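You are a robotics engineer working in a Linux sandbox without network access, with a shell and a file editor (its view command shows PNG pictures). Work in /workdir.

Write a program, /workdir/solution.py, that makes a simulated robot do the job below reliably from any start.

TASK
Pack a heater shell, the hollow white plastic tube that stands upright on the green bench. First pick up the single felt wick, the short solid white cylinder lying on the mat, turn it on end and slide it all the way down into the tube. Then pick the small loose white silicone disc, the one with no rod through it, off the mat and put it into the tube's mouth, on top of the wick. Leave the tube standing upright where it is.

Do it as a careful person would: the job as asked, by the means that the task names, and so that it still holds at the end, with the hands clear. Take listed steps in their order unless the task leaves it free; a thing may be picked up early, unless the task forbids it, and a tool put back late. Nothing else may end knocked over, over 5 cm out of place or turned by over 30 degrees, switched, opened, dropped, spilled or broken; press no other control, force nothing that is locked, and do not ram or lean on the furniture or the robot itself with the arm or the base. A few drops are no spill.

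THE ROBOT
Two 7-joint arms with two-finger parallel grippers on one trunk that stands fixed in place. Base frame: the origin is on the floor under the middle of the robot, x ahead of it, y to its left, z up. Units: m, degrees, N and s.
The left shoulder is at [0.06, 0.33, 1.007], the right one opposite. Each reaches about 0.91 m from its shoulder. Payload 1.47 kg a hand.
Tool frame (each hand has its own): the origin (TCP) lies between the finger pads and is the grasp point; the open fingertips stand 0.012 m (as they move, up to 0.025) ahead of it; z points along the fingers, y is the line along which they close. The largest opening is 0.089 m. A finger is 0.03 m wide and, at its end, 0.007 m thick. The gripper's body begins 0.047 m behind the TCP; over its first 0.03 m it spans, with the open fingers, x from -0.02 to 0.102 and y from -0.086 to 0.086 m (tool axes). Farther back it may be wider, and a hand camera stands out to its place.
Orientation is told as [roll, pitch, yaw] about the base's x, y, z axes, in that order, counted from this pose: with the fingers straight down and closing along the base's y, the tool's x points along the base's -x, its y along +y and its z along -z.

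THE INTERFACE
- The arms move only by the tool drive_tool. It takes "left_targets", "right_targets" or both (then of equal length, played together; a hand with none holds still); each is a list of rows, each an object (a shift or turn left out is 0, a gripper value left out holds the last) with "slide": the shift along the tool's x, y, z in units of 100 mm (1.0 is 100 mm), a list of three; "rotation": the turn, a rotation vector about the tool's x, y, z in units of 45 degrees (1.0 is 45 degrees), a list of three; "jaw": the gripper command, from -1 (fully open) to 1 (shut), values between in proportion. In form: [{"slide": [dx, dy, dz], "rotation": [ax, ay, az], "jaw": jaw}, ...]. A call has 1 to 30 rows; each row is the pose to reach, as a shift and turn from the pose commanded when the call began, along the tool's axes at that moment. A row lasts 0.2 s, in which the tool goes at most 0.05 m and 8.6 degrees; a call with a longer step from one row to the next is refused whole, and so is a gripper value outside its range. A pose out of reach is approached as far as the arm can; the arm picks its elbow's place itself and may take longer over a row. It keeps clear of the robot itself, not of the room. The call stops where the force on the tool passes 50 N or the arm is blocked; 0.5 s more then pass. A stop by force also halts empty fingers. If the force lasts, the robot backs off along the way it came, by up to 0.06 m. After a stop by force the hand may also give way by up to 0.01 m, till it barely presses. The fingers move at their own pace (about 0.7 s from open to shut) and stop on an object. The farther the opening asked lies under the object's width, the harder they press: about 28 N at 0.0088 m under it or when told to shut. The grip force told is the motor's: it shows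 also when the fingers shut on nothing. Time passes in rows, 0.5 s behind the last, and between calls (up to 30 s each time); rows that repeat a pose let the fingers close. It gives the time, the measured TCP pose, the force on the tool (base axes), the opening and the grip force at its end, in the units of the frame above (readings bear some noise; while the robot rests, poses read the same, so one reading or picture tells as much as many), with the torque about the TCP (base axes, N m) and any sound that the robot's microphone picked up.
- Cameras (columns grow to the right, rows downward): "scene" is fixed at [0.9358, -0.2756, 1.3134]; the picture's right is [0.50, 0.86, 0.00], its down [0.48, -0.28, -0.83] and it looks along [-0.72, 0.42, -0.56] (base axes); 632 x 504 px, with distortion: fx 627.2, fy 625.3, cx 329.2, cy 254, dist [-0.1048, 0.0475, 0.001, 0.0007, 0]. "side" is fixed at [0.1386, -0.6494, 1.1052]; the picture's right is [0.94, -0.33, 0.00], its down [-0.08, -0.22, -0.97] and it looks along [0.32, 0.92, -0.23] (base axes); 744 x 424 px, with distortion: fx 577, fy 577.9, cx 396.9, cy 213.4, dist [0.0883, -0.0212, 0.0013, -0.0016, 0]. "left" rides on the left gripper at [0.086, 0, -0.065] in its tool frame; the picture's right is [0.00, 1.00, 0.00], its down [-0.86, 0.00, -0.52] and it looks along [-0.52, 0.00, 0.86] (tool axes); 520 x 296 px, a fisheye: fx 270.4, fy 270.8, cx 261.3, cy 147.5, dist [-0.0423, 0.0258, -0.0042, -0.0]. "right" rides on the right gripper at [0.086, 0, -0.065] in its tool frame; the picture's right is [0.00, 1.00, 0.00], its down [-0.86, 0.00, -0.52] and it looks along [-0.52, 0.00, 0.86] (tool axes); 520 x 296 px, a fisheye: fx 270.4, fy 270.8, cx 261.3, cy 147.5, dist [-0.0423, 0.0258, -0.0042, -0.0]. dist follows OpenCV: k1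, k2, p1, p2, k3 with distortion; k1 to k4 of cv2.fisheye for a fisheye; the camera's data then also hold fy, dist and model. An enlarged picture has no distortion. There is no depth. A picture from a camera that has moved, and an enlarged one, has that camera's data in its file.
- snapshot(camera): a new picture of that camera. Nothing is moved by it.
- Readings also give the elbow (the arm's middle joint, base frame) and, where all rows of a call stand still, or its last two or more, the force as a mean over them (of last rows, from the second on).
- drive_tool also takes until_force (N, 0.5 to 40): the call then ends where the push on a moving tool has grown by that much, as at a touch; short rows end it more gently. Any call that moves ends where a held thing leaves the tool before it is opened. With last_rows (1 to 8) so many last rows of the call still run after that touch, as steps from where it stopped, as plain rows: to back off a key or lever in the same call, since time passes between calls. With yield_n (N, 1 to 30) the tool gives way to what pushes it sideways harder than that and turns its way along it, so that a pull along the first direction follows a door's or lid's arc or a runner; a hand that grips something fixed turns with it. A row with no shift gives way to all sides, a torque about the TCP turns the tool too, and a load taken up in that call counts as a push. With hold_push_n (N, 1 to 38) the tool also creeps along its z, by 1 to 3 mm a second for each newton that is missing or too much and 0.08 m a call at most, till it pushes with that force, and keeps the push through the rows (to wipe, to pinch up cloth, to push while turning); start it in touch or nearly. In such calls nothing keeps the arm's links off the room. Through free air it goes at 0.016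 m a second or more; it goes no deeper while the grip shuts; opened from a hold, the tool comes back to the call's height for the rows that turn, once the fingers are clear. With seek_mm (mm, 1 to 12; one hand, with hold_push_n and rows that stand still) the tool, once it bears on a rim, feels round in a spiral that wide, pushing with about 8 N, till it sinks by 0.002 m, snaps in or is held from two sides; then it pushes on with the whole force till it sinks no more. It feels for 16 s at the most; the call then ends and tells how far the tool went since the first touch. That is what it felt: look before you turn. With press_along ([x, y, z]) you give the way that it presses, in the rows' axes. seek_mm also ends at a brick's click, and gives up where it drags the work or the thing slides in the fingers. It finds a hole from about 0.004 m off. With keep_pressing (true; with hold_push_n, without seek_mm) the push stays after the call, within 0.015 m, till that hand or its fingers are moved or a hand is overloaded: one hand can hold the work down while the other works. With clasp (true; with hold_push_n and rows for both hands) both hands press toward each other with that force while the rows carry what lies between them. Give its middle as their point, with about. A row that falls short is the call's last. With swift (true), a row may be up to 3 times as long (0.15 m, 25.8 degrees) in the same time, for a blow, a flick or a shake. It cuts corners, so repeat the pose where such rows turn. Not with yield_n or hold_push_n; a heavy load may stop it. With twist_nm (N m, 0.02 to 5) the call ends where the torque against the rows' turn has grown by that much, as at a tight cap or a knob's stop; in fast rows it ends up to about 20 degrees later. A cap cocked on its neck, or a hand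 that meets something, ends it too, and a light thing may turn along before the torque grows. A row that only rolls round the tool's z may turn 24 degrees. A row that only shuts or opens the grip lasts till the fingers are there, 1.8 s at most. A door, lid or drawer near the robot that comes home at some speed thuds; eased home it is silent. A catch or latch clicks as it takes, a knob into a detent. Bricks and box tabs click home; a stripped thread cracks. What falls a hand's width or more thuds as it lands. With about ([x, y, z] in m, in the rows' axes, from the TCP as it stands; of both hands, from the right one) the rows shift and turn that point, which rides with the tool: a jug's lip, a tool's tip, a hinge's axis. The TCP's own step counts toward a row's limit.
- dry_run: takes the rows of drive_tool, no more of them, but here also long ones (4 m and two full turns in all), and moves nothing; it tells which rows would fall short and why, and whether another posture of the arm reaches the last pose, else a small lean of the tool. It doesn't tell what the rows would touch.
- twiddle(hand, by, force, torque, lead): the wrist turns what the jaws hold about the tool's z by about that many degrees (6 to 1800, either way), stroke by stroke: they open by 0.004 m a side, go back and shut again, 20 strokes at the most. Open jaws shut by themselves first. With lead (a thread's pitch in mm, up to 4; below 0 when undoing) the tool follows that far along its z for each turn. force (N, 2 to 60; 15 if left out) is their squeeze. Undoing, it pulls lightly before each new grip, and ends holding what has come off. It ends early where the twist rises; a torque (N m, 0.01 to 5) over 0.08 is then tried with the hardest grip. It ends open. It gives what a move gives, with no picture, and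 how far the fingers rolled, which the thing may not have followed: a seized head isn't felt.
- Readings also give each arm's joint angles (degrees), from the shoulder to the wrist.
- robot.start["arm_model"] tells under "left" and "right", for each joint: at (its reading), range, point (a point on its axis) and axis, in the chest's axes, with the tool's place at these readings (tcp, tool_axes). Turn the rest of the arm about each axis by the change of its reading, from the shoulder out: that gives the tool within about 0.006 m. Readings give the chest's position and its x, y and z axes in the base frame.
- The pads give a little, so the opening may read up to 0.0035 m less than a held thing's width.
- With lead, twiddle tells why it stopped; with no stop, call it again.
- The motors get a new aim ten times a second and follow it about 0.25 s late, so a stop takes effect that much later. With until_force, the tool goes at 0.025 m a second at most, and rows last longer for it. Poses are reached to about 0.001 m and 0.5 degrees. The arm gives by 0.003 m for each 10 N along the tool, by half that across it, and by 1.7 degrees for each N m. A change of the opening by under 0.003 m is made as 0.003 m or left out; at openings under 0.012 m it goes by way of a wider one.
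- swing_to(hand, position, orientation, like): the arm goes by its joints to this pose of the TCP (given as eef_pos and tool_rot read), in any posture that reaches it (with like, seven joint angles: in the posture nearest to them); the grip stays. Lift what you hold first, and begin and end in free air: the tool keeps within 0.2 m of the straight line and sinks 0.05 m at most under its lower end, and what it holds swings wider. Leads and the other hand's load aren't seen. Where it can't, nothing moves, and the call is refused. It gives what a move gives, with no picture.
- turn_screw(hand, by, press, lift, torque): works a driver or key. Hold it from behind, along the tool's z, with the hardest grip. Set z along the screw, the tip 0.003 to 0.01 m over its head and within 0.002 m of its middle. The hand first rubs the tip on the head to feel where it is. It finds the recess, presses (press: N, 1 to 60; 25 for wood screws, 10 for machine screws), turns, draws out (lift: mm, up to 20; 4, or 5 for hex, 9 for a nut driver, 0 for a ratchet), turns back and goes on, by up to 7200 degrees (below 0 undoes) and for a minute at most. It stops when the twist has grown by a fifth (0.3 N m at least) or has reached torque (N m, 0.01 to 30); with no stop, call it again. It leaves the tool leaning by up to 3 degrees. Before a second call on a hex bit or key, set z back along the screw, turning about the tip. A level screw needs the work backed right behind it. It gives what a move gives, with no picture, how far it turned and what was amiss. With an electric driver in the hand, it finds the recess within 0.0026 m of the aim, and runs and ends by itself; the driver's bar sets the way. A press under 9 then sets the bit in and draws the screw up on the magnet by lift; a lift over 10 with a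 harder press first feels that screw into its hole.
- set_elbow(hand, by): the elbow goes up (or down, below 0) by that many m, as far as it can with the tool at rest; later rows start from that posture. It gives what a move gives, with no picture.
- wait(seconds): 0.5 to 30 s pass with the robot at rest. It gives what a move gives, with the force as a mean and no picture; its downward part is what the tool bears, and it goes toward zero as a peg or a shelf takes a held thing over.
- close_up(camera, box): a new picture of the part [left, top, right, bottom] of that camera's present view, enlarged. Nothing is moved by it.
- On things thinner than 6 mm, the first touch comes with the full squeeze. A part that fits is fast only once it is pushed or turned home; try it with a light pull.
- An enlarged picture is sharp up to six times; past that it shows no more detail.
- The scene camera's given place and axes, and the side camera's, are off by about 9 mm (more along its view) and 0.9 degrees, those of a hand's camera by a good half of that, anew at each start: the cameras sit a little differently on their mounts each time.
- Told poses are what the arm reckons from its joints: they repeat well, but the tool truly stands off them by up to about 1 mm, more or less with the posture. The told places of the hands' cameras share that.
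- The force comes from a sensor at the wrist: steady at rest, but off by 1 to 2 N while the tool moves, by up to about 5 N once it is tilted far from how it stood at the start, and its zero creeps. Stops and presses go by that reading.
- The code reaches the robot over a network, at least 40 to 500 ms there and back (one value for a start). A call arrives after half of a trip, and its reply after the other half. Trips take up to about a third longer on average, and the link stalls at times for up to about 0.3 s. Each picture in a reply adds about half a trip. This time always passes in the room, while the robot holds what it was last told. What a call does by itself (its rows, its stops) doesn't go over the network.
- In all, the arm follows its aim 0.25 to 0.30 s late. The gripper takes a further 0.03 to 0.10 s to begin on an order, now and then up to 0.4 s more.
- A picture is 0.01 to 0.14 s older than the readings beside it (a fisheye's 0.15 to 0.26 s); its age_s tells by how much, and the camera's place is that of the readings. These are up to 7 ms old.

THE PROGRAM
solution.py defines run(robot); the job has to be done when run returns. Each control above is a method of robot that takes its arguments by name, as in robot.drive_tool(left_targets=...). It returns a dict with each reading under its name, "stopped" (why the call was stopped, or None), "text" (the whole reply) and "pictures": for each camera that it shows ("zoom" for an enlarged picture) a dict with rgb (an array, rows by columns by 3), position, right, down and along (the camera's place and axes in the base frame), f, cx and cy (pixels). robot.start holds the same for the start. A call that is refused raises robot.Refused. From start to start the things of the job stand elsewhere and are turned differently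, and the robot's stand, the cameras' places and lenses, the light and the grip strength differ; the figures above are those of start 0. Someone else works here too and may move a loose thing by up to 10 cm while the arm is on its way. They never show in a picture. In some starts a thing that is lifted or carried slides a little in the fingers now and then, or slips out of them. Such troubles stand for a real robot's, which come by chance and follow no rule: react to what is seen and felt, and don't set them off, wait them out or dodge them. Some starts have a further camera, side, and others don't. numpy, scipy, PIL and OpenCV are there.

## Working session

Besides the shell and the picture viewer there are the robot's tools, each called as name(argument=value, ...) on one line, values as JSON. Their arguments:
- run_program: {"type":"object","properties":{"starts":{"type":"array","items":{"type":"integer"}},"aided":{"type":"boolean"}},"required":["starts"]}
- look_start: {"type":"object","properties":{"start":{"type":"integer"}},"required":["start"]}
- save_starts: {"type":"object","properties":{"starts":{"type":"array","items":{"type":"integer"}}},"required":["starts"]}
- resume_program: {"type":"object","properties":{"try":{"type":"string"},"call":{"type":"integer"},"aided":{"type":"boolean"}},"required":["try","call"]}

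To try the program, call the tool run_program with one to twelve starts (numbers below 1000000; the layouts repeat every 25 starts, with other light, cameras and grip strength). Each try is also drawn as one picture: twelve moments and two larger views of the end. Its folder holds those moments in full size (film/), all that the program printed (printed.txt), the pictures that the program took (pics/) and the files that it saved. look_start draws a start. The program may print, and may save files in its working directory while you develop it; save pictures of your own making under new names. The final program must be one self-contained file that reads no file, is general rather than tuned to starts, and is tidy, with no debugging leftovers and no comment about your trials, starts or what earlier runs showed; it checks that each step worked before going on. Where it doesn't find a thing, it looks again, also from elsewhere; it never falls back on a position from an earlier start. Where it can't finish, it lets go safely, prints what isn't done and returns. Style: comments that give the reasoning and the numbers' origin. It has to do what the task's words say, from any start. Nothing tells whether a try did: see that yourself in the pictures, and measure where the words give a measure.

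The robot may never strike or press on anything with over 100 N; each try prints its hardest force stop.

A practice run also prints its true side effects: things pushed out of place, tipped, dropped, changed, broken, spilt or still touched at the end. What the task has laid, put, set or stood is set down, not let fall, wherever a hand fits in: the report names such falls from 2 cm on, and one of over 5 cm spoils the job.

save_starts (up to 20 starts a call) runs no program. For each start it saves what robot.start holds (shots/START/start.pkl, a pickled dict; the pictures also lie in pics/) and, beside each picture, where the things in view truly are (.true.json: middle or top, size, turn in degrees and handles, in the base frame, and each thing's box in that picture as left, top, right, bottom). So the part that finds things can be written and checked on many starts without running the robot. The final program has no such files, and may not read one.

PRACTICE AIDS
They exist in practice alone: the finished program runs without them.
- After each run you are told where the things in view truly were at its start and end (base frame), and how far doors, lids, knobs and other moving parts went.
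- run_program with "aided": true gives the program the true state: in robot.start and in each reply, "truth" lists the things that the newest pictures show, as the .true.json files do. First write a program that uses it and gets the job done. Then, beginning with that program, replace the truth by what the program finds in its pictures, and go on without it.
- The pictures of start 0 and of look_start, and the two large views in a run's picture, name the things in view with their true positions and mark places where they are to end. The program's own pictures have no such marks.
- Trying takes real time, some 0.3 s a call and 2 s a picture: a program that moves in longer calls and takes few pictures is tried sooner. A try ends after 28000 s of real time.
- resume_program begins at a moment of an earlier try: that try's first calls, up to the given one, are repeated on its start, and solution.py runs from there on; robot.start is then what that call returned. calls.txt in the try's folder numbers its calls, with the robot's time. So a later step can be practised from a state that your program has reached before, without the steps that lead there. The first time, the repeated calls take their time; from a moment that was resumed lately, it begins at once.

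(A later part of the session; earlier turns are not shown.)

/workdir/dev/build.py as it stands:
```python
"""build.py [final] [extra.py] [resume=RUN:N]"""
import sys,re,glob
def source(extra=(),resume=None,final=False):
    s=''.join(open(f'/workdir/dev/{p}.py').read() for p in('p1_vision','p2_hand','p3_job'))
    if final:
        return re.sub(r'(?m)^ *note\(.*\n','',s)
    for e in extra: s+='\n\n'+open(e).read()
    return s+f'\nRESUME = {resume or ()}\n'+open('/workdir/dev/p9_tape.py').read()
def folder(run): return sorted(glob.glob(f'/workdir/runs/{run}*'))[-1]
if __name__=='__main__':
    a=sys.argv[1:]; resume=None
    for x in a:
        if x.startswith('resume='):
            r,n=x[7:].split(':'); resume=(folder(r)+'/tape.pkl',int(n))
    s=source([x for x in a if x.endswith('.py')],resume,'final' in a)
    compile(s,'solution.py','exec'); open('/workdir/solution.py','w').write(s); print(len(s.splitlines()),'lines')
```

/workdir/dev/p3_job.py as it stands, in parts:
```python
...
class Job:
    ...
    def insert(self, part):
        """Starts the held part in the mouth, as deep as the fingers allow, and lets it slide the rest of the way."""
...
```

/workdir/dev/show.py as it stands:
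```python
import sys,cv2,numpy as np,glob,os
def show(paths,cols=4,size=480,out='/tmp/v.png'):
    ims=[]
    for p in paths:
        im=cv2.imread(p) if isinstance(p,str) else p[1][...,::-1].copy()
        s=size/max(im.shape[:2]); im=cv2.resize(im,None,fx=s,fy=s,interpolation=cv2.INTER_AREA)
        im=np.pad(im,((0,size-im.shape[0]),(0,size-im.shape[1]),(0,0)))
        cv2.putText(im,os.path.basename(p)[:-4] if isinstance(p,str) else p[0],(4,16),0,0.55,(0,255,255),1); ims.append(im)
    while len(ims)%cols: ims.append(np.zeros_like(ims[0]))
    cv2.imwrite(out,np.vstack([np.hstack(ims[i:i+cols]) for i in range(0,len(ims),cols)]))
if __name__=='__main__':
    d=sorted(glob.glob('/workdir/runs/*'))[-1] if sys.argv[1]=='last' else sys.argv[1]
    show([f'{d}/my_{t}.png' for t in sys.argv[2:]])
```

```bash
cd /workdir && sed -n 330,720p solution.py
```

```text
    @classmethod
    def place(cls, cells):
        xy = cells * cls.CELL + cls.CORNER
        return np.concatenate([xy, np.full(xy.shape[:-1] + (1,), BENCH)], -1)

    def blobs(self):
        """Pale patches on the mat: (place, width, length, contrast, how much of the surround is mat)."""
        # Cut at a little under half of its own peak, a blurred patch keeps its size in any light.
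        peak = cv2.dilate(self.pale, np.ones((13, 13)))
        patches = (self.pale > 0.42 * peak) & (peak > 16)
        count, labels, stats, middles = cv2.connectedComponentsWithStats(patches.astype(np.uint8))
        for k in range(1, count):
            left, top, width, height, area = stats[k]
            # The disc covers some 100 cells, the tube at a slant up to 700.
            if not 30 <= area <= 1300:
                continue
            window = np.s_[max(top - 14, 0):top + height + 14, max(left - 14, 0):left + width + 14]
            patch = labels[window] == k
            gap = cv2.distanceTransform((~patch).astype(np.uint8), cv2.DIST_L2, 3)
            surround = self.mat[window][(gap > 6) & (gap < 13)].mean()
            extent = np.sort(cv2.minAreaRect(np.argwhere(patch).astype(np.float32))[1]) + 1
            if surround > 0.3 and area > 0.45 * extent.prod():
                yield self.place(middles[k][::-1]), *(extent * self.CELL), self.pale[window][patch].max(), surround

    def candidates(self, height, length):
        """Where a pale thing of this height and length, about 19 mm wide, may be: (misfit, middle), the best first."""
        ranked = []
        for place, width, seen_length, contrast, surround in self.blobs():
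            sight = place - self.view.pose.p
            # Seen at a slant, a thing's height is drawn out along the line of sight.
            wanted = length + height * np.linalg.norm(sight[:2]) / -sight[2] * (0.3 if length > height else 1.0)
            wrong_size = abs(np.log(width / (19 * MM))) + abs(np.log(seen_length / wanted))
            misfit = wrong_size + 0.5 * (1 - surround) + 30 / contrast
            ranked.append((misfit, place + sight * (height / 2) / sight[2]))
        return sorted(ranked, key=lambda r: r[0])


# ---------------------------------------------------------------- moving

FULL_OPENING = 0.0889
# The tool axes from which roll, pitch and yaw are counted.
TOOL_DOWN = np.diag([-1.0, 1.0, -1.0])
# At the openings used the fingertips stand 25 mm ahead of the TCP, and a finger is 30 mm wide.
TIP, HALF_FINGER = 25 * MM, 15 * MM
# Fingertips at this height pass over everything on the mat, the 50 mm tube included.
TRAVEL_HEIGHT = 0.10


class Trouble(Exception):
    """A step did not work. The job then looks at how things stand and tries again."""


class Lost(Trouble):
    """A search of the whole bench has not found the part."""


def attitude(azimuth, lean):
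    """Tool axes with the camera's side towards this heading; the fingers lean that way from straight down."""
    sin, cos = np.sin(np.radians(lean)), np.cos(np.radians(lean))
    x, z = heading(azimuth) * cos + UP * sin, heading(azimuth) * sin - UP * cos
    return np.c_[x, np.cross(z, x), z]


def placed(place, axes, local=(0, 0, TIP)):
    """The tool pose with these axes that brings a point of the tool to this place."""
    return Pose(place - axes @ local, axes)


def box(xs, ys, zs):
    return np.array([(x, y, z) for x in xs for y in ys for z in zs], float)


class Hand:
    def __init__(self, robot, name):
        self.robot, self.name, self.readings = robot, name, robot.start
        self.side = 1 if name == "left" else -1
        self.shoulder = np.add(robot.start["chest position"], robot.start["arm_model"][name]["point"][0])
        self.lens = robot.start["pictures"][name]
        axes = Rotation.from_matrix(np.c_[self.lens["right"], self.lens["down"], self.lens["along"]]).as_matrix()
        # The camera's pose on the tool: as told at first, refined by calibration.
        self.mount = self.told_mount = self.tool.inverse() * Pose(self.lens["position"], axes)
        self.calibrated = False
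        # Rows count from the commanded pose, which no reading tells, so it is kept track of here.
        self.aim = self.tool
        self.rested = True

    @property
    def tool(self):
        turned = Rotation.from_euler("xyz", self.readings[self.name + "_tool_rot"], degrees=True).as_matrix()
        return Pose(self.readings[self.name + "_eef_pos"], turned @ TOOL_DOWN)

    @property
    def width(self):
        return self.readings[self.name + "_width"]

    @property
    def squeeze(self):
        return self.readings[self.name + "_finger_force"]

    def holds(self, part):
        """Empty fingers reach the opening asked and press with nothing."""
        return self.squeeze > 1.0 and self.width < 2 * part.radius + 1 * MM

    def outward(self, place):
        return bearing(place - self.shoulder)

    def angles(self, axes):
        """Azimuth and lean of these axes. The wrist cannot roll through the heading back to the shoulder."""
        ahead = -35.0 * self.side
        azimuth = ahead + wrap(bearing(axes[:, 1]) + 90 - ahead)
        return np.array([azimuth, np.degrees(np.arctan2(axes[2, 0], -axes[2, 2]))])

    def spare_reach(self, pose):
        """How much farther (m) the arm could reach than this pose; below zero it is out of reach.

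        From the arm model: the wrist's bend lies 0.247 m behind the TCP and 0.076 m off the tool's axis,
        and at most 0.649 m from the shoulder. The wrist rolls 150 degrees either way without nearing its stop."""
        behind = pose.at([0, 0, -0.247]) - self.shoulder
        wrist = behind - 0.076 * unit(behind - pose.axis * (behind @ pose.axis))
        rolled = abs(self.angles(pose.R)[0] - self.outward(pose.p))
        return 0.649 - np.linalg.norm(wrist) if rolled < 150 else -1.0

    def within_reach(self, pose):
        """The pose, drawn back towards the shoulder if the arm would be nearly stretched there."""
        return pose.moved(heading(self.outward(pose.p)) * 1.2 * np.clip(self.spare_reach(pose) - 15 * MM, -0.15, 0))

    def drive(self, poses, **options):
        """Plays tool poses as rows. Returns why the robot stopped early, or None."""
        self.rested = False
        # Twenty rows turn less than half a turn, so their rotation vectors do not flip.
        for first in range(0, len(poses), 20):
            steps = [self.aim.inverse() * pose for pose in poses[first:first + 20]]
            rows = [{"slide": (step.p / 0.1).tolist(), "rotation": (np.degrees(turn_of(step.R)) / 45).tolist()}
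                    for step in steps]
            self.readings = self.robot.drive_tool(**{self.name + "_targets": rows}, **options)
            aim, tool = self.aim * steps[-1], self.tool
            if self.readings["stopped"] or np.linalg.norm(tool.p - aim.p) > 4 * MM:
                self.aim = tool
                return self.readings["stopped"] or "the pose was not reached"
            # The tool lands some 0.35 mm about the commanded pose; a quarter of each miss corrects the bookkeeping.
            self.aim = aim.moved(0.25 * (tool.p - aim.p), 0.25 * turn_of(tool.R @ aim.R.T))
        return None

    def line(self, start, end, step=0.04):
        """Poses from start to end, at most step and 8 degrees apart (a row allows 0.05 m and 8.6)."""
        a, b = self.angles(start.R), self.angles(end.R)
        roll_a, roll_b = turn_of(attitude(*a).T @ start.R), turn_of(attitude(*b).T @ end.R)
        turning = np.linalg.norm(b - a) + np.degrees(np.linalg.norm(roll_b - roll_a))
        count = int(max(np.linalg.norm(end.p - start.p) / step, turning / 8)) + 1
        return [Pose(start.p + (end.p - start.p) * s,
                     attitude(*(a + (b - a) * s)) @ turn(roll_a + (roll_b - roll_a) * s))
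                for s in np.arange(1, count + 1) / count]

    def follow(self, poses):
        stopped = self.drive(poses)
        if stopped:
            raise Trouble(f"the {self.name} arm stopped: {stopped}")

    def go(self, target, step=0.04):
        self.follow(self.line(self.aim, target, step))

    @staticmethod
    def raised(pose):
        return pose.moved(UP * max(BENCH + TRAVEL_HEIGHT - pose.at([0, 0, TIP])[2], 0))

    def travel(self, target):
        """Up, across and down again, so that nothing on the mat is brushed.

        Leaning far along the forearm's line stretches the wrist flat, where the arm may flip its posture;
        so the tool swivels with little lean."""
        def steepened(pose):
            azimuth, lean = self.angles(pose.R)
            return self.within_reach(placed(pose.at([0, 0, TIP]), attitude(azimuth, min(lean, 20))))

        start, end = self.raised(self.aim), self.raised(target)
        stops = [self.aim, start, end, target]
        if abs(self.angles(start.R)[0] - self.angles(end.R)[0]) > 25:
            stops[2:2] = steepened(start), steepened(end)
        self.follow([pose for a, b in zip(stops, stops[1:]) for pose in self.line(a, b)])

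    def unwind(self):
        """The wrist may start rolled half a turn either way. Its last joint tells which way leads back."""
        roll = -self.side * np.radians(self.readings[self.name + "_joint angles"][6])
        self.follow([self.aim.moved(rotation=UP * roll * share) for share in np.linspace(0.04, 0.4, 10)])

    def straighten(self):
        """Takes up a plain posture, elbow on top and wrist untwisted, high over the near side of the bench."""
        outward = -25.0 * self.side
        home = Pose(self.shoulder + heading(outward) * 0.48, attitude(outward, 0))
        self.travel(home)
        angles = Rotation.from_matrix(home.R @ TOOL_DOWN).as_euler("xyz", degrees=True)
        self.readings = self.robot.swing_to(hand=self.name, position=home.p.tolist(), orientation=angles.tolist(),
                                            like=[25, 5, 0, 110, 0, 70, 0])
        self.aim, self.rested = self.tool, False

    def park(self):
        self.travel(Pose([0.35, 0.40 * self.side, 1.10], attitude(-20 * self.side, 10)))

    def rest(self):
        """The joints creep for a moment after a move, and a picture is up to 0.26 s old."""
        if not self.rested:
            self.readings, self.rested = self.robot.wait(seconds=0.5), True

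    def settle(self, target, tolerance, height_tolerance=np.inf):
        """Comes to within tolerance of the target. The joints stick and ignore steps under a millimetre,
        so after a miss the tool comes down on it anew, rocking in ever smaller swings, which frees them."""
        self.go(target, step=0.01)
        for k in range(6):
            self.rest()
            miss = self.tool.at([0, 0, TIP]) - target.at([0, 0, TIP])
            if k == 5 or (np.linalg.norm(miss[:2]) < tolerance and abs(miss[2]) < height_tolerance):
                break
            swing = 2.5 * MM * heading(bearing(-miss) + 40 * (k % 3 - 1))
            self.follow([target.moved(swing * (-0.7) ** n + UP * 3 * MM * 0.5 ** n) for n in range(8)] + [target])

    def feel(self, target, step=1 * MM):
        """Goes towards the target in short rows. Returns whether it met something on the way.

        3 N is just over the force sensor's error while the tool moves."""
        return bool(self.drive(self.line(self.aim, target, step), until_force=3))

    def open(self, width):
        self.readings = self.robot.drive_tool(**{self.name + "_targets": [{"jaw": 1 - 2 * width / FULL_OPENING}]})

    def snapshot(self):
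        self.rest()
        return View(self.robot.snapshot(camera=self.name)["pictures"][self.name], self.tool * self.mount)

    def close_up(self, place, span):
        """An enlarged picture of span (m) about a place; a sixth of the picture's width is as sharp as it gets."""
        self.rest()
        wide = View(self.lens, self.tool * self.mount)
        half = 0.5 * span * wide.focal[0] / np.linalg.norm(place - wide.pose.p)
        half = np.clip(half, wide.size[0] / 12, wide.size[1] / 2 - 1)
        middle = np.clip(wide.project(place), half + 0.5, wide.size - half - 0.5)
        reply = self.robot.close_up(camera=self.name, box=np.r_[middle - half, middle + half].tolist())
        return View(reply["pictures"]["zoom"], wide.pose)

    def fingers(self):
        """The corners of each finger's last 45 mm, where they stand now."""
        faces = self.width / 2 + np.array([0, 8 * MM])
        return [self.tool.at(box((-HALF_FINGER, HALF_FINGER), sign * faces, (TIP, TIP - 45 * MM))) for sign in (1, -1)]


# ---------------------------------------------------------------- the job

# The finger's corner on the side away from the camera; the grips are laid out from it.
HEEL = np.array([-HALF_FINGER, 0.0, TIP])
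# How far under the rim each part's top comes to rest: the bore is 48 mm deep, the wick 36 mm long, the disc 5 mm thick.
SEAT = {WICK: 12 * MM, DISC: 6.6 * MM}
# The opening asked for a grip. It presses the felt with some 5 N and the silicone with 8 N, far over their weight.
GRIP = {WICK: 11 * MM, DISC: 14 * MM}
# By this much the fingers open wider than a part, to come down round it or to let go of it.
SLACK = 12 * MM
# For each part: so many attempts in all, and so many searches of the whole bench in vain.
ATTEMPTS, SEARCHES = 8, 3


def resting_poses(part, place, fallen):
    """How a part can rest on the bench there: the wick on its side and the disc flat; after a fall, either way."""
    foot = np.r_[place[:2], BENCH]
    if part is TUBE:
        return [Pose(foot + UP * TUBE.length)]
    on_end = [Pose(foot + UP * part.length / 2)]
    on_side = [lying(foot + UP * part.radius, degrees) for degrees in range(0, 180, 10)]
    return on_end + on_side if fallen else on_side if part is WICK else on_end


def level(pose):
    return abs(pose.axis[2]) > np.cos(np.radians(10))


def on_edge(rim):
    """The ways in which the disc can stand or lean on its edge on top of the wick."""
    for tilt in np.radians([35, 50, 65, 78, 90]):
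        height = DISC.radius * np.sin(tilt) + DISC.length / 2 * np.cos(tilt)
        for degrees in range(0, 360, 10):
            yield Pose(rim + UP * (height - SEAT[WICK]), turn(heading(degrees) * tilt))


def grips(part, pose):
    """Ways to grip a resting part: (drawback, tool pose, the part's pose with its axis to the end that goes up).

    A drawback counts like so many millimetres less room round the fingers."""
    foot = np.r_[pose.p[:2], BENCH]
    if abs(pose.axis[2]) < 0.5:
        # A lying wick is taken by its last 14 mm, so that 22 mm go into the tube before the fingers reach the rim.
        # The 7 degree lean keeps the wrist off the bench once the wick is on end.
        # The fingers' low corner clears the mat by 1 mm.
        height = 2 * HALF_FINGER * np.sin(np.radians(7)) + 1 * MM
        for azimuth in (bearing(pose.axis), bearing(-pose.axis)):
            place = foot + heading(azimuth) * (WICK.length / 2 - 14 * MM) + UP * height
            yield 0.0, placed(place, attitude(azimuth, -7), HEEL), lying(foot + UP * WICK.radius, azimuth)
        return
    # An upright part is taken near the heel, with the fingers leaning: only the heel comes near the bench
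    # or the rim, the camera looks down steeply, and the arm reaches farther.
    # Of the disc only 1 mm stands out under the fingers, so that it is still held after sliding a little.
    back, height = (2.5 * MM, 1 * MM) if part is DISC else (5 * MM, WICK.length - 14 * MM)
    for lean, drawback in ((20, 0.0), (26, 3.0), (33, 8.0)):
        for azimuth in range(0, 360, 10):
            tool = placed(foot - heading(azimuth) * back + UP * height, attitude(azimuth, lean), HEEL)
            yield drawback, tool, Pose(foot + UP * part.length / 2)


def upright_lean(held):
    """The lean of the tool that stands a held part on end."""
    return np.degrees(np.arctan2(held.axis[0], -held.axis[2]))


def over_mouth(hand, part, held, rim, gap, back=0.0):
    """The tool pose that holds a part upright, its lower end gap over the rim, and drawn back from it by back."""
    lean = upright_lean(held)
    # A level tool straight out from the shoulder would stretch the wrist flat, where the arm flips its posture.
    azimuth = hand.outward(rim) + (-55 * hand.side if lean > 45 else 0)
    axes = attitude(azimuth, lean)
    axes = turn(np.cross(axes @ held.axis, UP)) @ axes
    return placed(rim - heading(azimuth) * back + UP * (gap + part.length / 2), axes, held.p)


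class Job:
    def __init__(self, robot):
        self.refused = robot.Refused
        self.hands = [Hand(robot, "right"), Hand(robot, "left")]
        self.hand = None
        # Where each part was last seen at rest; for the tube, the middle of its mouth.
        self.places = {}
        # While a part is held: its pose in the tool frame, and the tool pose that would put it back.
        self.held = self.put_back = None
        # What has been lifted may have fallen since, and so may lie in other ways than at first.
        self.lifted = set()

    # -------- finding

    def use(self, hand):
        """One hand works at a time; the other waits high up beside its shoulder."""
        if not self.hand:
            for each in self.hands:
                each.unwind()
        if hand is not self.hand:
            self.hand = hand
            next(other for other in self.hands if other is not hand).park()
            hand.straighten()

    def overlook(self, place):
        """Puts the camera 0.33 m over a place, which then lies in the part of the picture clear of the fingers."""
        hand = self.hand
        lookout = placed(np.r_[place[:2], BENCH + 0.33], attitude(hand.outward(place), 19), hand.mount.p)
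        hand.travel(hand.within_reach(lookout))

    def measure(self, part, guesses, reach, support=0.8):
        """Fits a resting part to a close-up; gives its pose, or None where the picture does not bear it out.

        Other things, such as a disc on a rod, share up to 0.6 of a part's outline."""
        middle = guesses[0].p - UP * TUBE.length / 2 * (part is TUBE)
        view = self.hand.close_up(middle, max(part.length, 2 * part.radius) + 2 * reach)
        height_doubt = 1 * MM
        if not self.hand.calibrated:
            # Along its view the camera sits some 8 mm off its told place, and now and then three times that.
            height_doubt, sight = 8 * MM, unit(middle - view.pose.p)
            guesses = [guess.moved(sight * off * MM) for guess in guesses for off in (0, -10, 10, -20, 20)]
        start = search(view, part, guesses, reach)
        fit = Fit(view, part, start, start, (10 * MM, 10 * MM, height_doubt), 1.5 if part is TUBE else 5.0)
        on_bench = abs((fit.pose.p - start.p)[2]) < 2 * height_doubt + 3 * MM
        return fit.pose if fit.support > support and on_bench else None

    def spot(self, part):
        """Looks for a part from where the hand is. Gives its pose or None, and the plan of the bench."""
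        plan = Plan(self.hand.snapshot())
        camera = plan.view.pose.p
        sizes = {TUBE: [(TUBE.length, 2 * TUBE.radius)], DISC: [(DISC.length, 2 * DISC.radius)],
                 WICK: [(2 * WICK.radius, WICK.length), (WICK.length, 2 * WICK.radius)]}[part]
        # At a slant the tube's blob tells its place poorly, and the far side of its rim is white on white.
        # Nothing else shares over 0.4 of its edges.
        reach, support = (30 * MM, 0.6) if part is TUBE else (15 * MM, 0.8)
        # What lies in the tube's mouth is not to be taken for a part on the mat.
        tried = [self.places[TUBE].p] if part is not TUBE and TUBE in self.places else []
        for misfit, place in sorted((c for size in sizes for c in plan.candidates(*size)), key=lambda c: c[0]):
            # A misfit of 1.3 is a patch nearly twice as long and twice as wide as the part.
            if misfit > 1.3 or len(tried) == 6:
                break
            fresh = all(np.linalg.norm(np.cross(unit(place - camera), other - camera)) > 12 * MM for other in tried)
            spare = max(hand.spare_reach(placed(place, attitude(hand.outward(place), 33))) for hand in self.hands)
            if fresh and spare > -0.02:
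                tried.append(place)
                pose = self.measure(part, resting_poses(part, place, part in self.lifted), reach, support)
                if pose:
                    self.places[part] = pose
                    return pose, plan
        return None, plan
```

```bash
cd /workdir && sed -n 720,1100p solution.py
```

```text
    def find(self, part):
        """Looks where the part was last seen, then from lookouts over all of the bench that the hands reach.

        A picture covers some 0.2 m along the arm and 0.7 m across it."""
        hands = sorted(self.hands, key=lambda hand: hand is not self.hand)
        for hand in hands[:1] if self.held else hands:
            self.use(hand)
            last = [self.places[part].p] if part in self.places else []
            lookouts = [hand.shoulder + heading(-25 * hand.side) * distance for distance in (0.66, 0.52, 0.80, 0.38)]
            for place in last + lookouts:
                self.overlook(place)
                if self.spot(part)[0]:
                    return self.places[part]
        raise Lost(f"the {part.name} is nowhere to be seen")

    def rim(self):
        return (self.places.get(TUBE) or self.find(TUBE)).p

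    def calibrate(self):
        """The camera sits some 5 mm off its told place. Seen from five sides the tube has to come out
        in one spot and upright, which gives the camera's true pose on the tool, and the rim's place."""
        hand, seen, step = self.hand, [], np.zeros(6)
        hand.open(0.06)
        rim = self.places.pop(TUBE).p

        def misfit(x):
            mount = hand.told_mount * Pose(x[:3], turn(x[3:6]))
            errors = [x[:3] / (np.array([4, 4, 10]) * MM), x[3:6] / np.radians(0.6),
                      [(x[8] - BENCH - TUBE.length) / MM]]
            for tool, local in seen:
                camera = tool * mount
                # The rim is seen to 0.1 mm across the line of sight and 0.4 mm along it, the axis only at a slant.
                slant = np.linalg.norm(np.cross(unit(local.p), local.axis))
                errors += [(camera.at(local.p) - x[6:]) @ camera.R / (np.array([0.1, 0.1, 0.4]) * MM),
                           (camera.R @ local.axis)[:2] / np.radians(0.5 if slant > 0.2 else 5.0)]
            return np.concatenate(errors)

        for around, lean, height in ((0, 10, 0.06), (-55, 15, 0.03), (100, 10, 0.03), (55, 15, 0.03), (55, 40, 0.04)):
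            axes = attitude(hand.outward(rim) - around * hand.side, lean)
            pose = placed(np.r_[rim[:2], BENCH + TUBE.length + height], axes)
            if hand.spare_reach(pose) < 5 * MM:
                continue
            hand.go(pose) if seen else hand.travel(pose)
            tube = self.measure(TUBE, [Pose(rim)], 15 * MM)
            if tube:
                seen.append((hand.tool, (hand.tool * hand.mount).inverse() * tube))
                solved = least_squares(misfit, np.r_[step, tube.p], x_scale=MM)
                step, rim = solved.x[:6], solved.x[6:]
                hand.mount = hand.told_mount * Pose(step[:3], turn(step[3:]))
        if len(seen) < 3 or abs(solved.fun).max() > 6:
            hand.mount = hand.told_mount
            raise Trouble("the views of the tube do not agree")
        hand.calibrated = True
        self.places[TUBE] = Pose(rim)

    def take_up(self, hand):
        """Makes a hand ready for fine work."""
        self.use(hand)
        if not hand.calibrated:
            self.calibrate()
        hand.straighten()

    # -------- picking

    def reachable_grips(self, hand, part, pose):
        """The grips that this hand can take and bring to the tube, as (drawback, tool pose)."""
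        for drawback, tool, upright in grips(part, pose):
            over = over_mouth(hand, part, tool.inverse() * upright, self.places[TUBE].p, 20 * MM)
            spare = min(hand.spare_reach(p) for p in (tool, tool.moved(UP * TRAVEL_HEIGHT), over))
            if spare > 8 * MM:
                swivel = abs(hand.angles(tool.R)[0] - hand.outward(tool.p))
                yield drawback + 0.03 * swivel + 0.3 * max(30 - spare / MM, 0), tool

    def roomiest_grip(self, part, pose, plan, opening):
        """The grip whose low parts keep farthest from everything else; the tube, which tips easily, counts most."""
        cells = Plan.place(np.stack(np.indices(Plan.SHAPE), -1))
        # What is not mat counts as a thing as high as the tube, bar specks, and the part itself with its blur.
        own = np.linalg.norm((cells - pose.p)[..., :2], axis=-1) < max(part.length / 2, part.radius) + 10 * MM
        taken = cv2.morphologyEx((~plan.mat & ~own).astype(np.uint8), cv2.MORPH_OPEN, np.ones((4, 4), np.uint8))
        outside, inside = (cv2.distanceTransform(mask, cv2.DIST_L2, 5) for mask in (1 - taken, taken))
        room = (outside - inside) * Plan.CELL
        # The fingertips, the knuckles above them, and the camera.
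        half = opening / 2
        points = np.concatenate([box((-HALF_FINGER, 0, HALF_FINGER), (-half - out, -half, half, half + out), (z,))
                                 for out, z in ((8 * MM, TIP), (16 * MM, 0.005), (28 * MM, -0.02))]
                                + [box((0.06, 0.08, 0.102), (-0.02, 0, 0.02), (-0.047,))])

        def cost(option):
            drawback, tool = option
            spots = tool.at(points)
            above = spots[:, 2] - BENCH - TUBE.length - 3 * MM
            to_tube = np.linalg.norm((spots - self.places[TUBE].p)[:, :2], axis=1) - TUBE.radius
            others, tube = (np.maximum(gap, above).min() / MM for gap in (room[Plan.cell(spots)], to_tube))
            return drawback - min(others, 15) - 3 * min(tube, 15)

        options = list(self.reachable_grips(self.hand, part, pose))
        if not options:
            raise Trouble(f"the {part.name} has been moved out of this hand's reach")
        return min(options, key=cost)[1]

    def grip_anew(self, part, tool, reach, support):
        """Measures the part once more. Gives the grip that is most like tool, and the part's pose."""
        seen = self.measure(part, [self.places[part]], reach, support)
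        if not seen:
            raise Trouble(f"the {part.name} has been moved")
        self.places[part] = seen
        return min(grips(part, seen), key=lambda grip: np.linalg.norm(grip[1].R - tool.R))[1:]

    def feel_bench(self, tool):
        """Touches the bench beside the part; gives its height over BENCH, as this arm reckons it here."""
        hand = self.hand
        gap = tool.at([HEEL * [-1, 1, 1], HEEL])[:, 2].min() - BENCH
        if gap > 5 * MM:
            return 0.0
        if hand.feel(tool.moved(UP * 8 * MM), step=5 * MM) or not hand.feel(tool.moved(-UP * (gap + 4 * MM))):
            raise Trouble("the fingers did not come down on the bench")
        hand.rest()
        floor = hand.tool.p[2] - tool.p[2] + gap
        if floor > 4 * MM:
            raise Trouble("the fingers came down on something")
        return floor

    def pick(self, part, pose):
        """Grips a part that was seen at about this pose, and lifts it."""
        # The right hand does the work, unless it would have to stretch and lean where the left would not.
        choices = [(drawback + 8 * (hand.name == "left"), hand) for hand in self.hands
                   for drawback, _ in self.reachable_grips(hand, part, pose)]
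        if not choices:
            raise Trouble(f"the {part.name} is out of reach")
        hand = min(choices, key=lambda choice: choice[0])[1]
        self.take_up(hand)
        self.overlook(pose.p)
        pose, plan = self.spot(part)
        if not pose or (part is DISC and not level(pose)):
            raise Trouble(f"the {part.name} has been moved")
        opening = 2 * part.radius + SLACK
        tool = self.roomiest_grip(part, pose, plan, opening)
        hand.open(opening)
        # It may have been moved meanwhile, so it is measured again from just above, and once more between
        # the fingers, where their shadow swallows some of its outline.
        hand.travel(tool.moved(UP * 0.035))
        tool, _ = self.grip_anew(part, tool, 12 * MM, 0.8)
        floor = UP * self.feel_bench(tool)
        hand.go(tool.moved(floor + UP * 3 * MM))
        tool, pose = self.grip_anew(part, tool, 5 * MM, 0.55)
        # The camera's height on the tool is the least certain part of its calibration; the touch has settled it.
        misjudged = (pose.p + floor - self.places[part].p) * UP
        hand.mount = hand.mount.moved(misjudged @ hand.tool.R)
        self.places[TUBE] = self.places[TUBE].moved(misjudged)
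        hand.settle(tool.moved(floor), 0.7 * MM, 0.35 * MM)
        hand.open(GRIP[part])
        if not hand.holds(part):
            raise Trouble(f"the fingers missed the {part.name}")
        # The fingers centre the part between them and square it up.
        held = hand.tool.inverse() * pose.moved(floor)
        self.held = Pose(held.p * [1, 0, 1], turn(np.cross(held.axis, unit(held.axis * [1, 0, 1]))) @ held.R)
        self.put_back = hand.aim
        self.lifted.add(part)
        hand.follow(hand.line(hand.aim, hand.aim.moved(UP * 0.02), step=0.01))

    def see_held(self, part):
        """Measures how the part sits in the fingers now. It can slide along them and turn about their closing line."""
        hand = self.hand
        hand.rest()
        if not hand.holds(part):
            raise Trouble(f"the {part.name} has slipped out")
        expected, across = hand.tool * self.held, hand.tool.R[:, 1]
        view = hand.close_up(expected.p, max(part.length, 2 * part.radius) + 16 * MM).hide(*hand.fingers())
        view.lowest = self.rim()[2] - 2.5 * MM
        share = min(1.0, hand.width / (2 * part.radius))
        guesses = [squashed(expected.moved(rotation=across * a), across, share)
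                   for a in np.radians([0, -7, 7, -14, 14])]
        start = squashed(search(view, part, guesses, 7 * MM, level=False), across, 1 / share)
        fit = Fit(view, part, start, expected, (3 * MM,) * 3, 8.0, pinch=(across, share))
        if fit.support < 0.5:
            raise Trouble(f"it does not show how the {part.name} sits in the fingers")
        self.held = hand.tool.inverse() * fit.pose
        # Beyond level, the wrist would come down on the bench.
        if not 0 < upright_lean(self.held) < 89:
            raise Trouble(f"the {part.name} has turned too far in the fingers")

    # -------- inserting

    def off_centre(self):
        return np.linalg.norm(((self.hand.tool * self.held).p - self.rim())[:2])

    def see_rim(self, part, reach, support=0.6):
        """Measures the tube's mouth past the fingers and the held part. Returns whether the tube is there."""
        hand, rim = self.hand, self.places[TUBE]
        view = hand.close_up(rim.p - UP * 0.015, 0.055 + reach)
        view.hide(*hand.fingers(), (hand.tool * self.held).at(part.corners))
        height_doubt = min(reach / 5, 1 * MM)
        start = search(view, TUBE, [rim.moved(UP * rise * height_doubt) for rise in (0, -1.5, 1.5)], reach)
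        fit = Fit(view, TUBE, start, rim, (reach, reach, height_doubt), 1.0)
        if fit.support > support:
            self.places[TUBE] = Pose(fit.pose.p)
        return fit.support > support

    def over(self, part, gap, back=0.0):
        return over_mouth(self.hand, part, self.held, self.rim(), gap, back)

    def approach(self, part):
        """Carries the held part to the tube. From some way back both show whole, against the mat."""
        for last_try in (False, False, True):
            self.hand.travel(self.over(part, 18 * MM, 0.10 if upright_lean(self.held) > 45 else 0.05))
            self.see_held(part)
            if self.see_rim(part, 15 * MM):
                self.hand.go(self.over(part, 18 * MM))
                return
            if not last_try:
                self.find(TUBE)
        raise Trouble("the tube does not show from the hand")

    def descend(self, part):
        """Centres the part, then lowers it until the fingers nearly meet the rim. Returns whether it has gone in.

        If it catches on the rim instead, that is felt, or else it slides or tips in the fingers, which is seen."""
        hand = self.hand
        # The bore leaves 0.6 mm all round.
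        for _ in range(3):
            hand.settle(self.over(part, 3 * MM), 0.35 * MM)
            self.see_held(part)
            if self.off_centre() < 0.5 * MM:
                break
        free = np.concatenate(hand.fingers())[:, 2].min() - (hand.tool * self.held).p[2] + part.length / 2
        if free < 0:
            raise Trouble(f"the {part.name} does not stand out of the fingers")
        squeeze = hand.squeeze
        hand.feel(self.over(part, -0.9 * free))
        self.see_held(part)
        entered = self.rim()[2] - (hand.tool * self.held).at(part.rings[0])[:, 2].max()
        if free > 3 * MM or entered > 1 * MM:
            return entered > 0.3 * free
        # The grip force, steady to 1 N, rises once the fingers meet the stiff rim; so the part has passed it.
        if hand.squeeze > squeeze + 3:
            return True
        # Heights are seen to half a millimetre only, so a shallow entry counts only if the part is seen centred.
        # By now the part hides most of the rim, and the hand shades the rest.
        self.see_rim(part, 1.5 * MM, 0.35)
        return entered > 0 and self.off_centre() < 0.5 * MM

    def insert(self, part):
        """Starts the held part in the mouth, as deep as the fingers allow, and lets it slide the rest of the way."""
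        hand, lowest = self.hand, None
        self.approach(part)
        for descents_left in range(6, -1, -1):
            # Part and rim are measured from one pose, so that the errors of arm and camera drop out.
            hand.go(self.over(part, 12 * MM))
            self.see_held(part)
            if not self.see_rim(part, 4 * MM):
                if not lowest:
                    raise Trouble("the tube's mouth does not show")
                # The light tube can catch at the fingertips and come up with them. They only reach its rim
                # with the part inside, so the tube is set back and all is let go of.
                print("The tube seems to have come up with the hand; it is set down again.")
                hand.feel(lowest)
                break
            if not descents_left:
                raise Trouble(f"the {part.name} does not go in")
            if self.descend(part):
                break
            lowest = hand.tool
        hand.open(2 * part.radius + 8 * MM)
        self.held = None
        hand.go(hand.aim.moved(UP * 0.03), step=0.01)

    def look_in(self, part):
        """Looks into the mouth at a slant, from up to three sides. Gives the part's pose where it lies level
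        at its proper depth, or where the disc stands on its edge; else None."""
        askew = []
        for around in (55, 0, -55, 55):
            rim, hand = self.rim(), self.hand
            hand.open(0.06)
            hand.travel(hand.within_reach(placed(rim + UP * 0.05, attitude(hand.outward(rim) - around * hand.side, 8))))
            tube = self.measure(TUBE, [Pose(rim)], 10 * MM)
            if not tube:
                self.find(TUBE)
                continue
            self.places[TUBE] = Pose(tube.p)
            view = hand.close_up(tube.p, 0.03).hide(tube.at(TUBE.rings[2]), outside=True)
            expected = Pose(tube.p - UP * (SEAT[part] + part.length / 2))
            # The wick's edge is dim down there. The disc's is clear, and must be: the bare wick shares up to 0.7 of it.
            shape, support = (SUNK_WICK, 0.6) if part is WICK else (DISC, 0.8)
            fit = Fit(view, shape, search(view, shape, [expected], 1 * MM), expected, (0.5 * MM, 0.5 * MM, 2 * MM), 3.0)
            if fit.support > support and np.linalg.norm(fit.pose.p - expected.p) < 2 * MM and level(fit.pose):
                return fit.pose
            if part is DISC:
                start = search(view, DISC, list(on_edge(tube.p)), 1.5 * MM)
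                askew.append(Fit(view, DISC, start, start, (MM, MM, 0.5 * MM), 10.0))
        best = max(askew, key=lambda fit: fit.support, default=None)
        return best.pose if best and best.support > 0.75 and not level(best.pose) else None

    def lay_flat(self, disc):
        """Deals with a disc that has fallen on its edge: the fingers straddle its top, and one strokes it over.

        In the bore a stroke would only tip the light tube along. There the disc is first taken by the 5 mm
        of its faces that stand over the rim, and set down where the wick lay."""
        in_tube = disc.p[2] > BENCH + TUBE.length / 2

        def straddle(azimuth):
            height = self.rim()[2] + 0.8 * MM if in_tube else BENCH + 12 * MM
            return placed(np.r_[disc.p[:2], height] - heading(azimuth) * 1 * MM, attitude(azimuth, 20), HEEL)

        def drawback(choice):
            hand, azimuth = choice
            cramped = hand.spare_reach(straddle(azimuth)) < 15 * MM
            return cramped, hand is not self.hand, abs(wrap(azimuth - hand.outward(disc.p)))

        away = bearing(disc.axis if disc.axis @ (disc.p - self.rim()) > 0 else -disc.axis)
        hand, azimuth = min(((hand, away + side) for hand in self.hands for side in (90, -90)), key=drawback)
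        self.take_up(hand)
        hand.open(2 * DISC.radius + SLACK)
        hand.travel(straddle(azimuth).moved(UP * 0.04))
        hand.settle(straddle(azimuth), 1 * MM, 0.4 * MM)
        if in_tube:
            hand.open(DISC.length - 3 * MM)
            if not hand.holds(DISC):
                hand.open(2 * DISC.radius + SLACK)
                raise Trouble("the fingers missed the disc in the tube")
            foot = np.r_[self.places[WICK].p[:2], BENCH]
            self.held, self.places[DISC] = hand.tool.inverse() * disc, Pose(foot)
            self.put_back = hand.aim.moved(foot - (self.rim() - UP * SEAT[WICK]))
            hand.go(hand.aim.moved(UP * 0.02), step=4 * MM)
            self.set_down(DISC)
        # The open finger stands 12 mm off the disc's face; 3 mm more take it past its point of balance.
        hand.feel(hand.aim.moved(heading(away) * 0.022 + UP * 1 * MM), step=2 * MM)

    # -------- putting it together

    def set_down(self, part):
        """Sets what is still held down on the mat, and lets go of it."""
        hand = self.hand
        if self.held and hand.holds(part):
            hand.travel(self.put_back.moved(UP * 0.02))
            hand.feel(self.put_back.moved(-UP * 2 * MM), step=2 * MM)
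            hand.open(2 * part.radius + SLACK)
        self.held = None

    def pack(self, part):
        """Puts one part into the tube. Returns whether it was then seen in its place."""
        searches = 0
        for attempts_left in range(ATTEMPTS, -1, -1):
            try:
                if self.hand:
                    self.set_down(part)
                    self.hand.go(self.hand.raised(self.hand.aim))
                if searches == SEARCHES:
                    break
                # Also after a mishap: a part that has slipped out over the mouth may well have gone in.
                inside = part in self.lifted and self.look_in(part)
                if inside and level(inside):
                    return True
                if not attempts_left:
                    break
                self.rim()
                pose = inside or self.find(part)
                if part is DISC and not level(pose):
                    self.lay_flat(pose)
                else:
                    self.pick(part, pose)
                    self.insert(part)
            except (Trouble, self.refused) as trouble:
                print(f"While packing the {part.name}: {trouble}")
                searches += isinstance(trouble, Lost)
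        return False


def run(robot):
    job = Job(robot)
    if not job.pack(WICK):
        print("Not done: the wick is not seen at the bottom of the tube, so the disc is left where it lies.")
    elif not job.pack(DISC):
        print("Not done: the wick has gone in, but the disc is not seen lying on it in the upright tube.")
    else:
        print("Done: the wick is at the bottom of the tube and the disc lies on it.")
    try:
        if job.hand:
            job.hand.park()
    except (Trouble, robot.Refused) as trouble:
        print(f"The hand is not parked: {trouble}")
```

```bash
cd /workdir && ls runs/039_start453 runs/039_start453/pics | head -150; cat dev/raw.py; cat dev/pics.py
```

```text
runs/039_start453:
calls.txt
film
film.png
pics
printed.txt
solution.py

runs/039_start453/pics:
000_left.json
000_left.png
000_right.json
000_right.png
000_scene.json
000_scene.png
000_side.json
000_side.png
010_right.json
010_right.png
011_zoom.json
011_zoom.png
013_zoom.json
013_zoom.png
016_right.json
016_right.png
017_zoom.json
017_zoom.png
022_zoom.json
022_zoom.png
026_zoom.json
026_zoom.png
030_zoom.json
030_zoom.png
033_zoom.json
033_zoom.png
039_right.json
039_right.png
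040_zoom.json
040_zoom.png
046_zoom.json
046_zoom.png
053_zoom.json
053_zoom.png
063_zoom.json
063_zoom.png
064_zoom.json
064_zoom.png
069_zoom.json
069_zoom.png
070_zoom.json
070_zoom.png
084_zoom.json
084_zoom.png
089_zoom.json
089_zoom.png
098_zoom.json
098_zoom.png
099_zoom.json
099_zoom.png
104_right.json
104_right.png
107_right.json
107_right.png
108_zoom.json
108_zoom.png
114_right.json
114_right.png
115_zoom.json
115_zoom.png
120_zoom.json
120_zoom.png
127_zoom.json
127_zoom.png
135_zoom.json
135_zoom.png
136_zoom.json
136_zoom.png
143_zoom.json
143_zoom.png
144_zoom.json
144_zoom.png
148_zoom.json
148_zoom.png
149_zoom.json
149_zoom.png
154_zoom.json
154_zoom.png
155_zoom.json
155_zoom.png
160_zoom.json
160_zoom.png
161_zoom.json
161_zoom.png
164_right.json
164_right.png
168_right.json
168_right.png
169_zoom.json
169_zoom.png
181_zoom.json
181_zoom.png
182_zoom.json
182_zoom.png
187_zoom.json
187_zoom.png
188_zoom.json
188_zoom.png
192_zoom.json
192_zoom.png
193_zoom.json
193_zoom.png
198_zoom.json
198_zoom.png
199_zoom.json
199_zoom.png
202_right.json
202_right.png
203_zoom.json
203_zoom.png
209_right.json
209_right.png
210_zoom.json
210_zoom.png
214_zoom.json
214_zoom.png
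221_zoom.json
221_zoom.png
228_zoom.json
228_zoom.png
229_zoom.json
229_zoom.png
234_zoom.json
234_zoom.png
235_zoom.json
235_zoom.png
240_zoom.json
240_zoom.png
243_zoom.json
243_zoom.png
244_zoom.json
244_zoom.png
252_zoom.json
252_zoom.png
253_zoom.json
253_zoom.png
import sys,glob,cv2; sys.path.insert(0,'/workdir/dev')
from show import show
import build
d=build.folder(sys.argv[1]); ims=[(n,cv2.imread(glob.glob(f'{d}/pics/{int(n):03d}_*.png')[0])[...,::-1].copy()) for n in sys.argv[2:]]
show(ims,4,480)
"""pics.py RUN n1 n2 ... | from-to : the raw pictures of those calls."""
import sys,pickle; sys.path.insert(0,'/workdir/dev')
import build,cv2
from show import show
tape=pickle.load(open(build.folder(sys.argv[1])+'/tape.pkl','rb')); ims=[]
for a in sys.argv[2:]:
    lo,hi=(a.split('-')*2)[:2]
    for n in range(int(lo),min(int(hi)+1,len(tape))):
        for k,p in (tape[n][2].get('pictures') or {}).items(): ims.append((f'{n} {k}',cv2.imdecode(p['rgb'],1)))
show(ims,min(4,len(ims)) if len(ims)<=12 else 6,480 if len(ims)<=12 else 320)
```

```bash
cd /workdir && cat dev/show.py; python3 - <<'E'
import sys,glob,cv2; sys.path.insert(0,'/workdir/dev')
from show import show
d='runs/039_start453'
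ns=[127,135,136,143,144,148,149,154,155,160,161,164,168,169,181,182]
ims=[(str(n),cv2.imread(glob.glob(f'{d}/pics/{n:03d}_*.png')[0])[...,::-1].copy()) for n in ns]
show(ims,4,400)
E
cat runs/039_start453/pics/181_zoom.json | head -40
```

```text
import sys,cv2,numpy as np,glob,os
def show(paths,cols=4,size=480,out='/tmp/v.png'):
    ims=[]
    for p in paths:
        im=cv2.imread(p) if isinstance(p,str) else p[1][...,::-1].copy()
        s=size/max(im.shape[:2]); im=cv2.resize(im,None,fx=s,fy=s,interpolation=cv2.INTER_AREA)
        im=np.pad(im,((0,size-im.shape[0]),(0,size-im.shape[1]),(0,0)))
        cv2.putText(im,os.path.basename(p)[:-4] if isinstance(p,str) else p[0],(4,16),0,0.55,(0,255,255),1); ims.append(im)
    while len(ims)%cols: ims.append(np.zeros_like(ims[0]))
    cv2.imwrite(out,np.vstack([np.hstack(ims[i:i+cols]) for i in range(0,len(ims),cols)]))
if __name__=='__main__':
    d=sorted(glob.glob('/workdir/runs/*'))[-1] if sys.argv[1]=='last' else sys.argv[1]
    show([f'{d}/my_{t}.png' for t in sys.argv[2:]])
{"position": [0.6494, 0.1585, 0.9494], "right": [1.0, 0.0038, 0.0012], "down": [0.003, -0.9189, 0.3944], "along": [0.0025, -0.3944, -0.9189], "f": 1422.9, "cx": 257.4, "cy": 265.0, "age_s": 0.235}
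```

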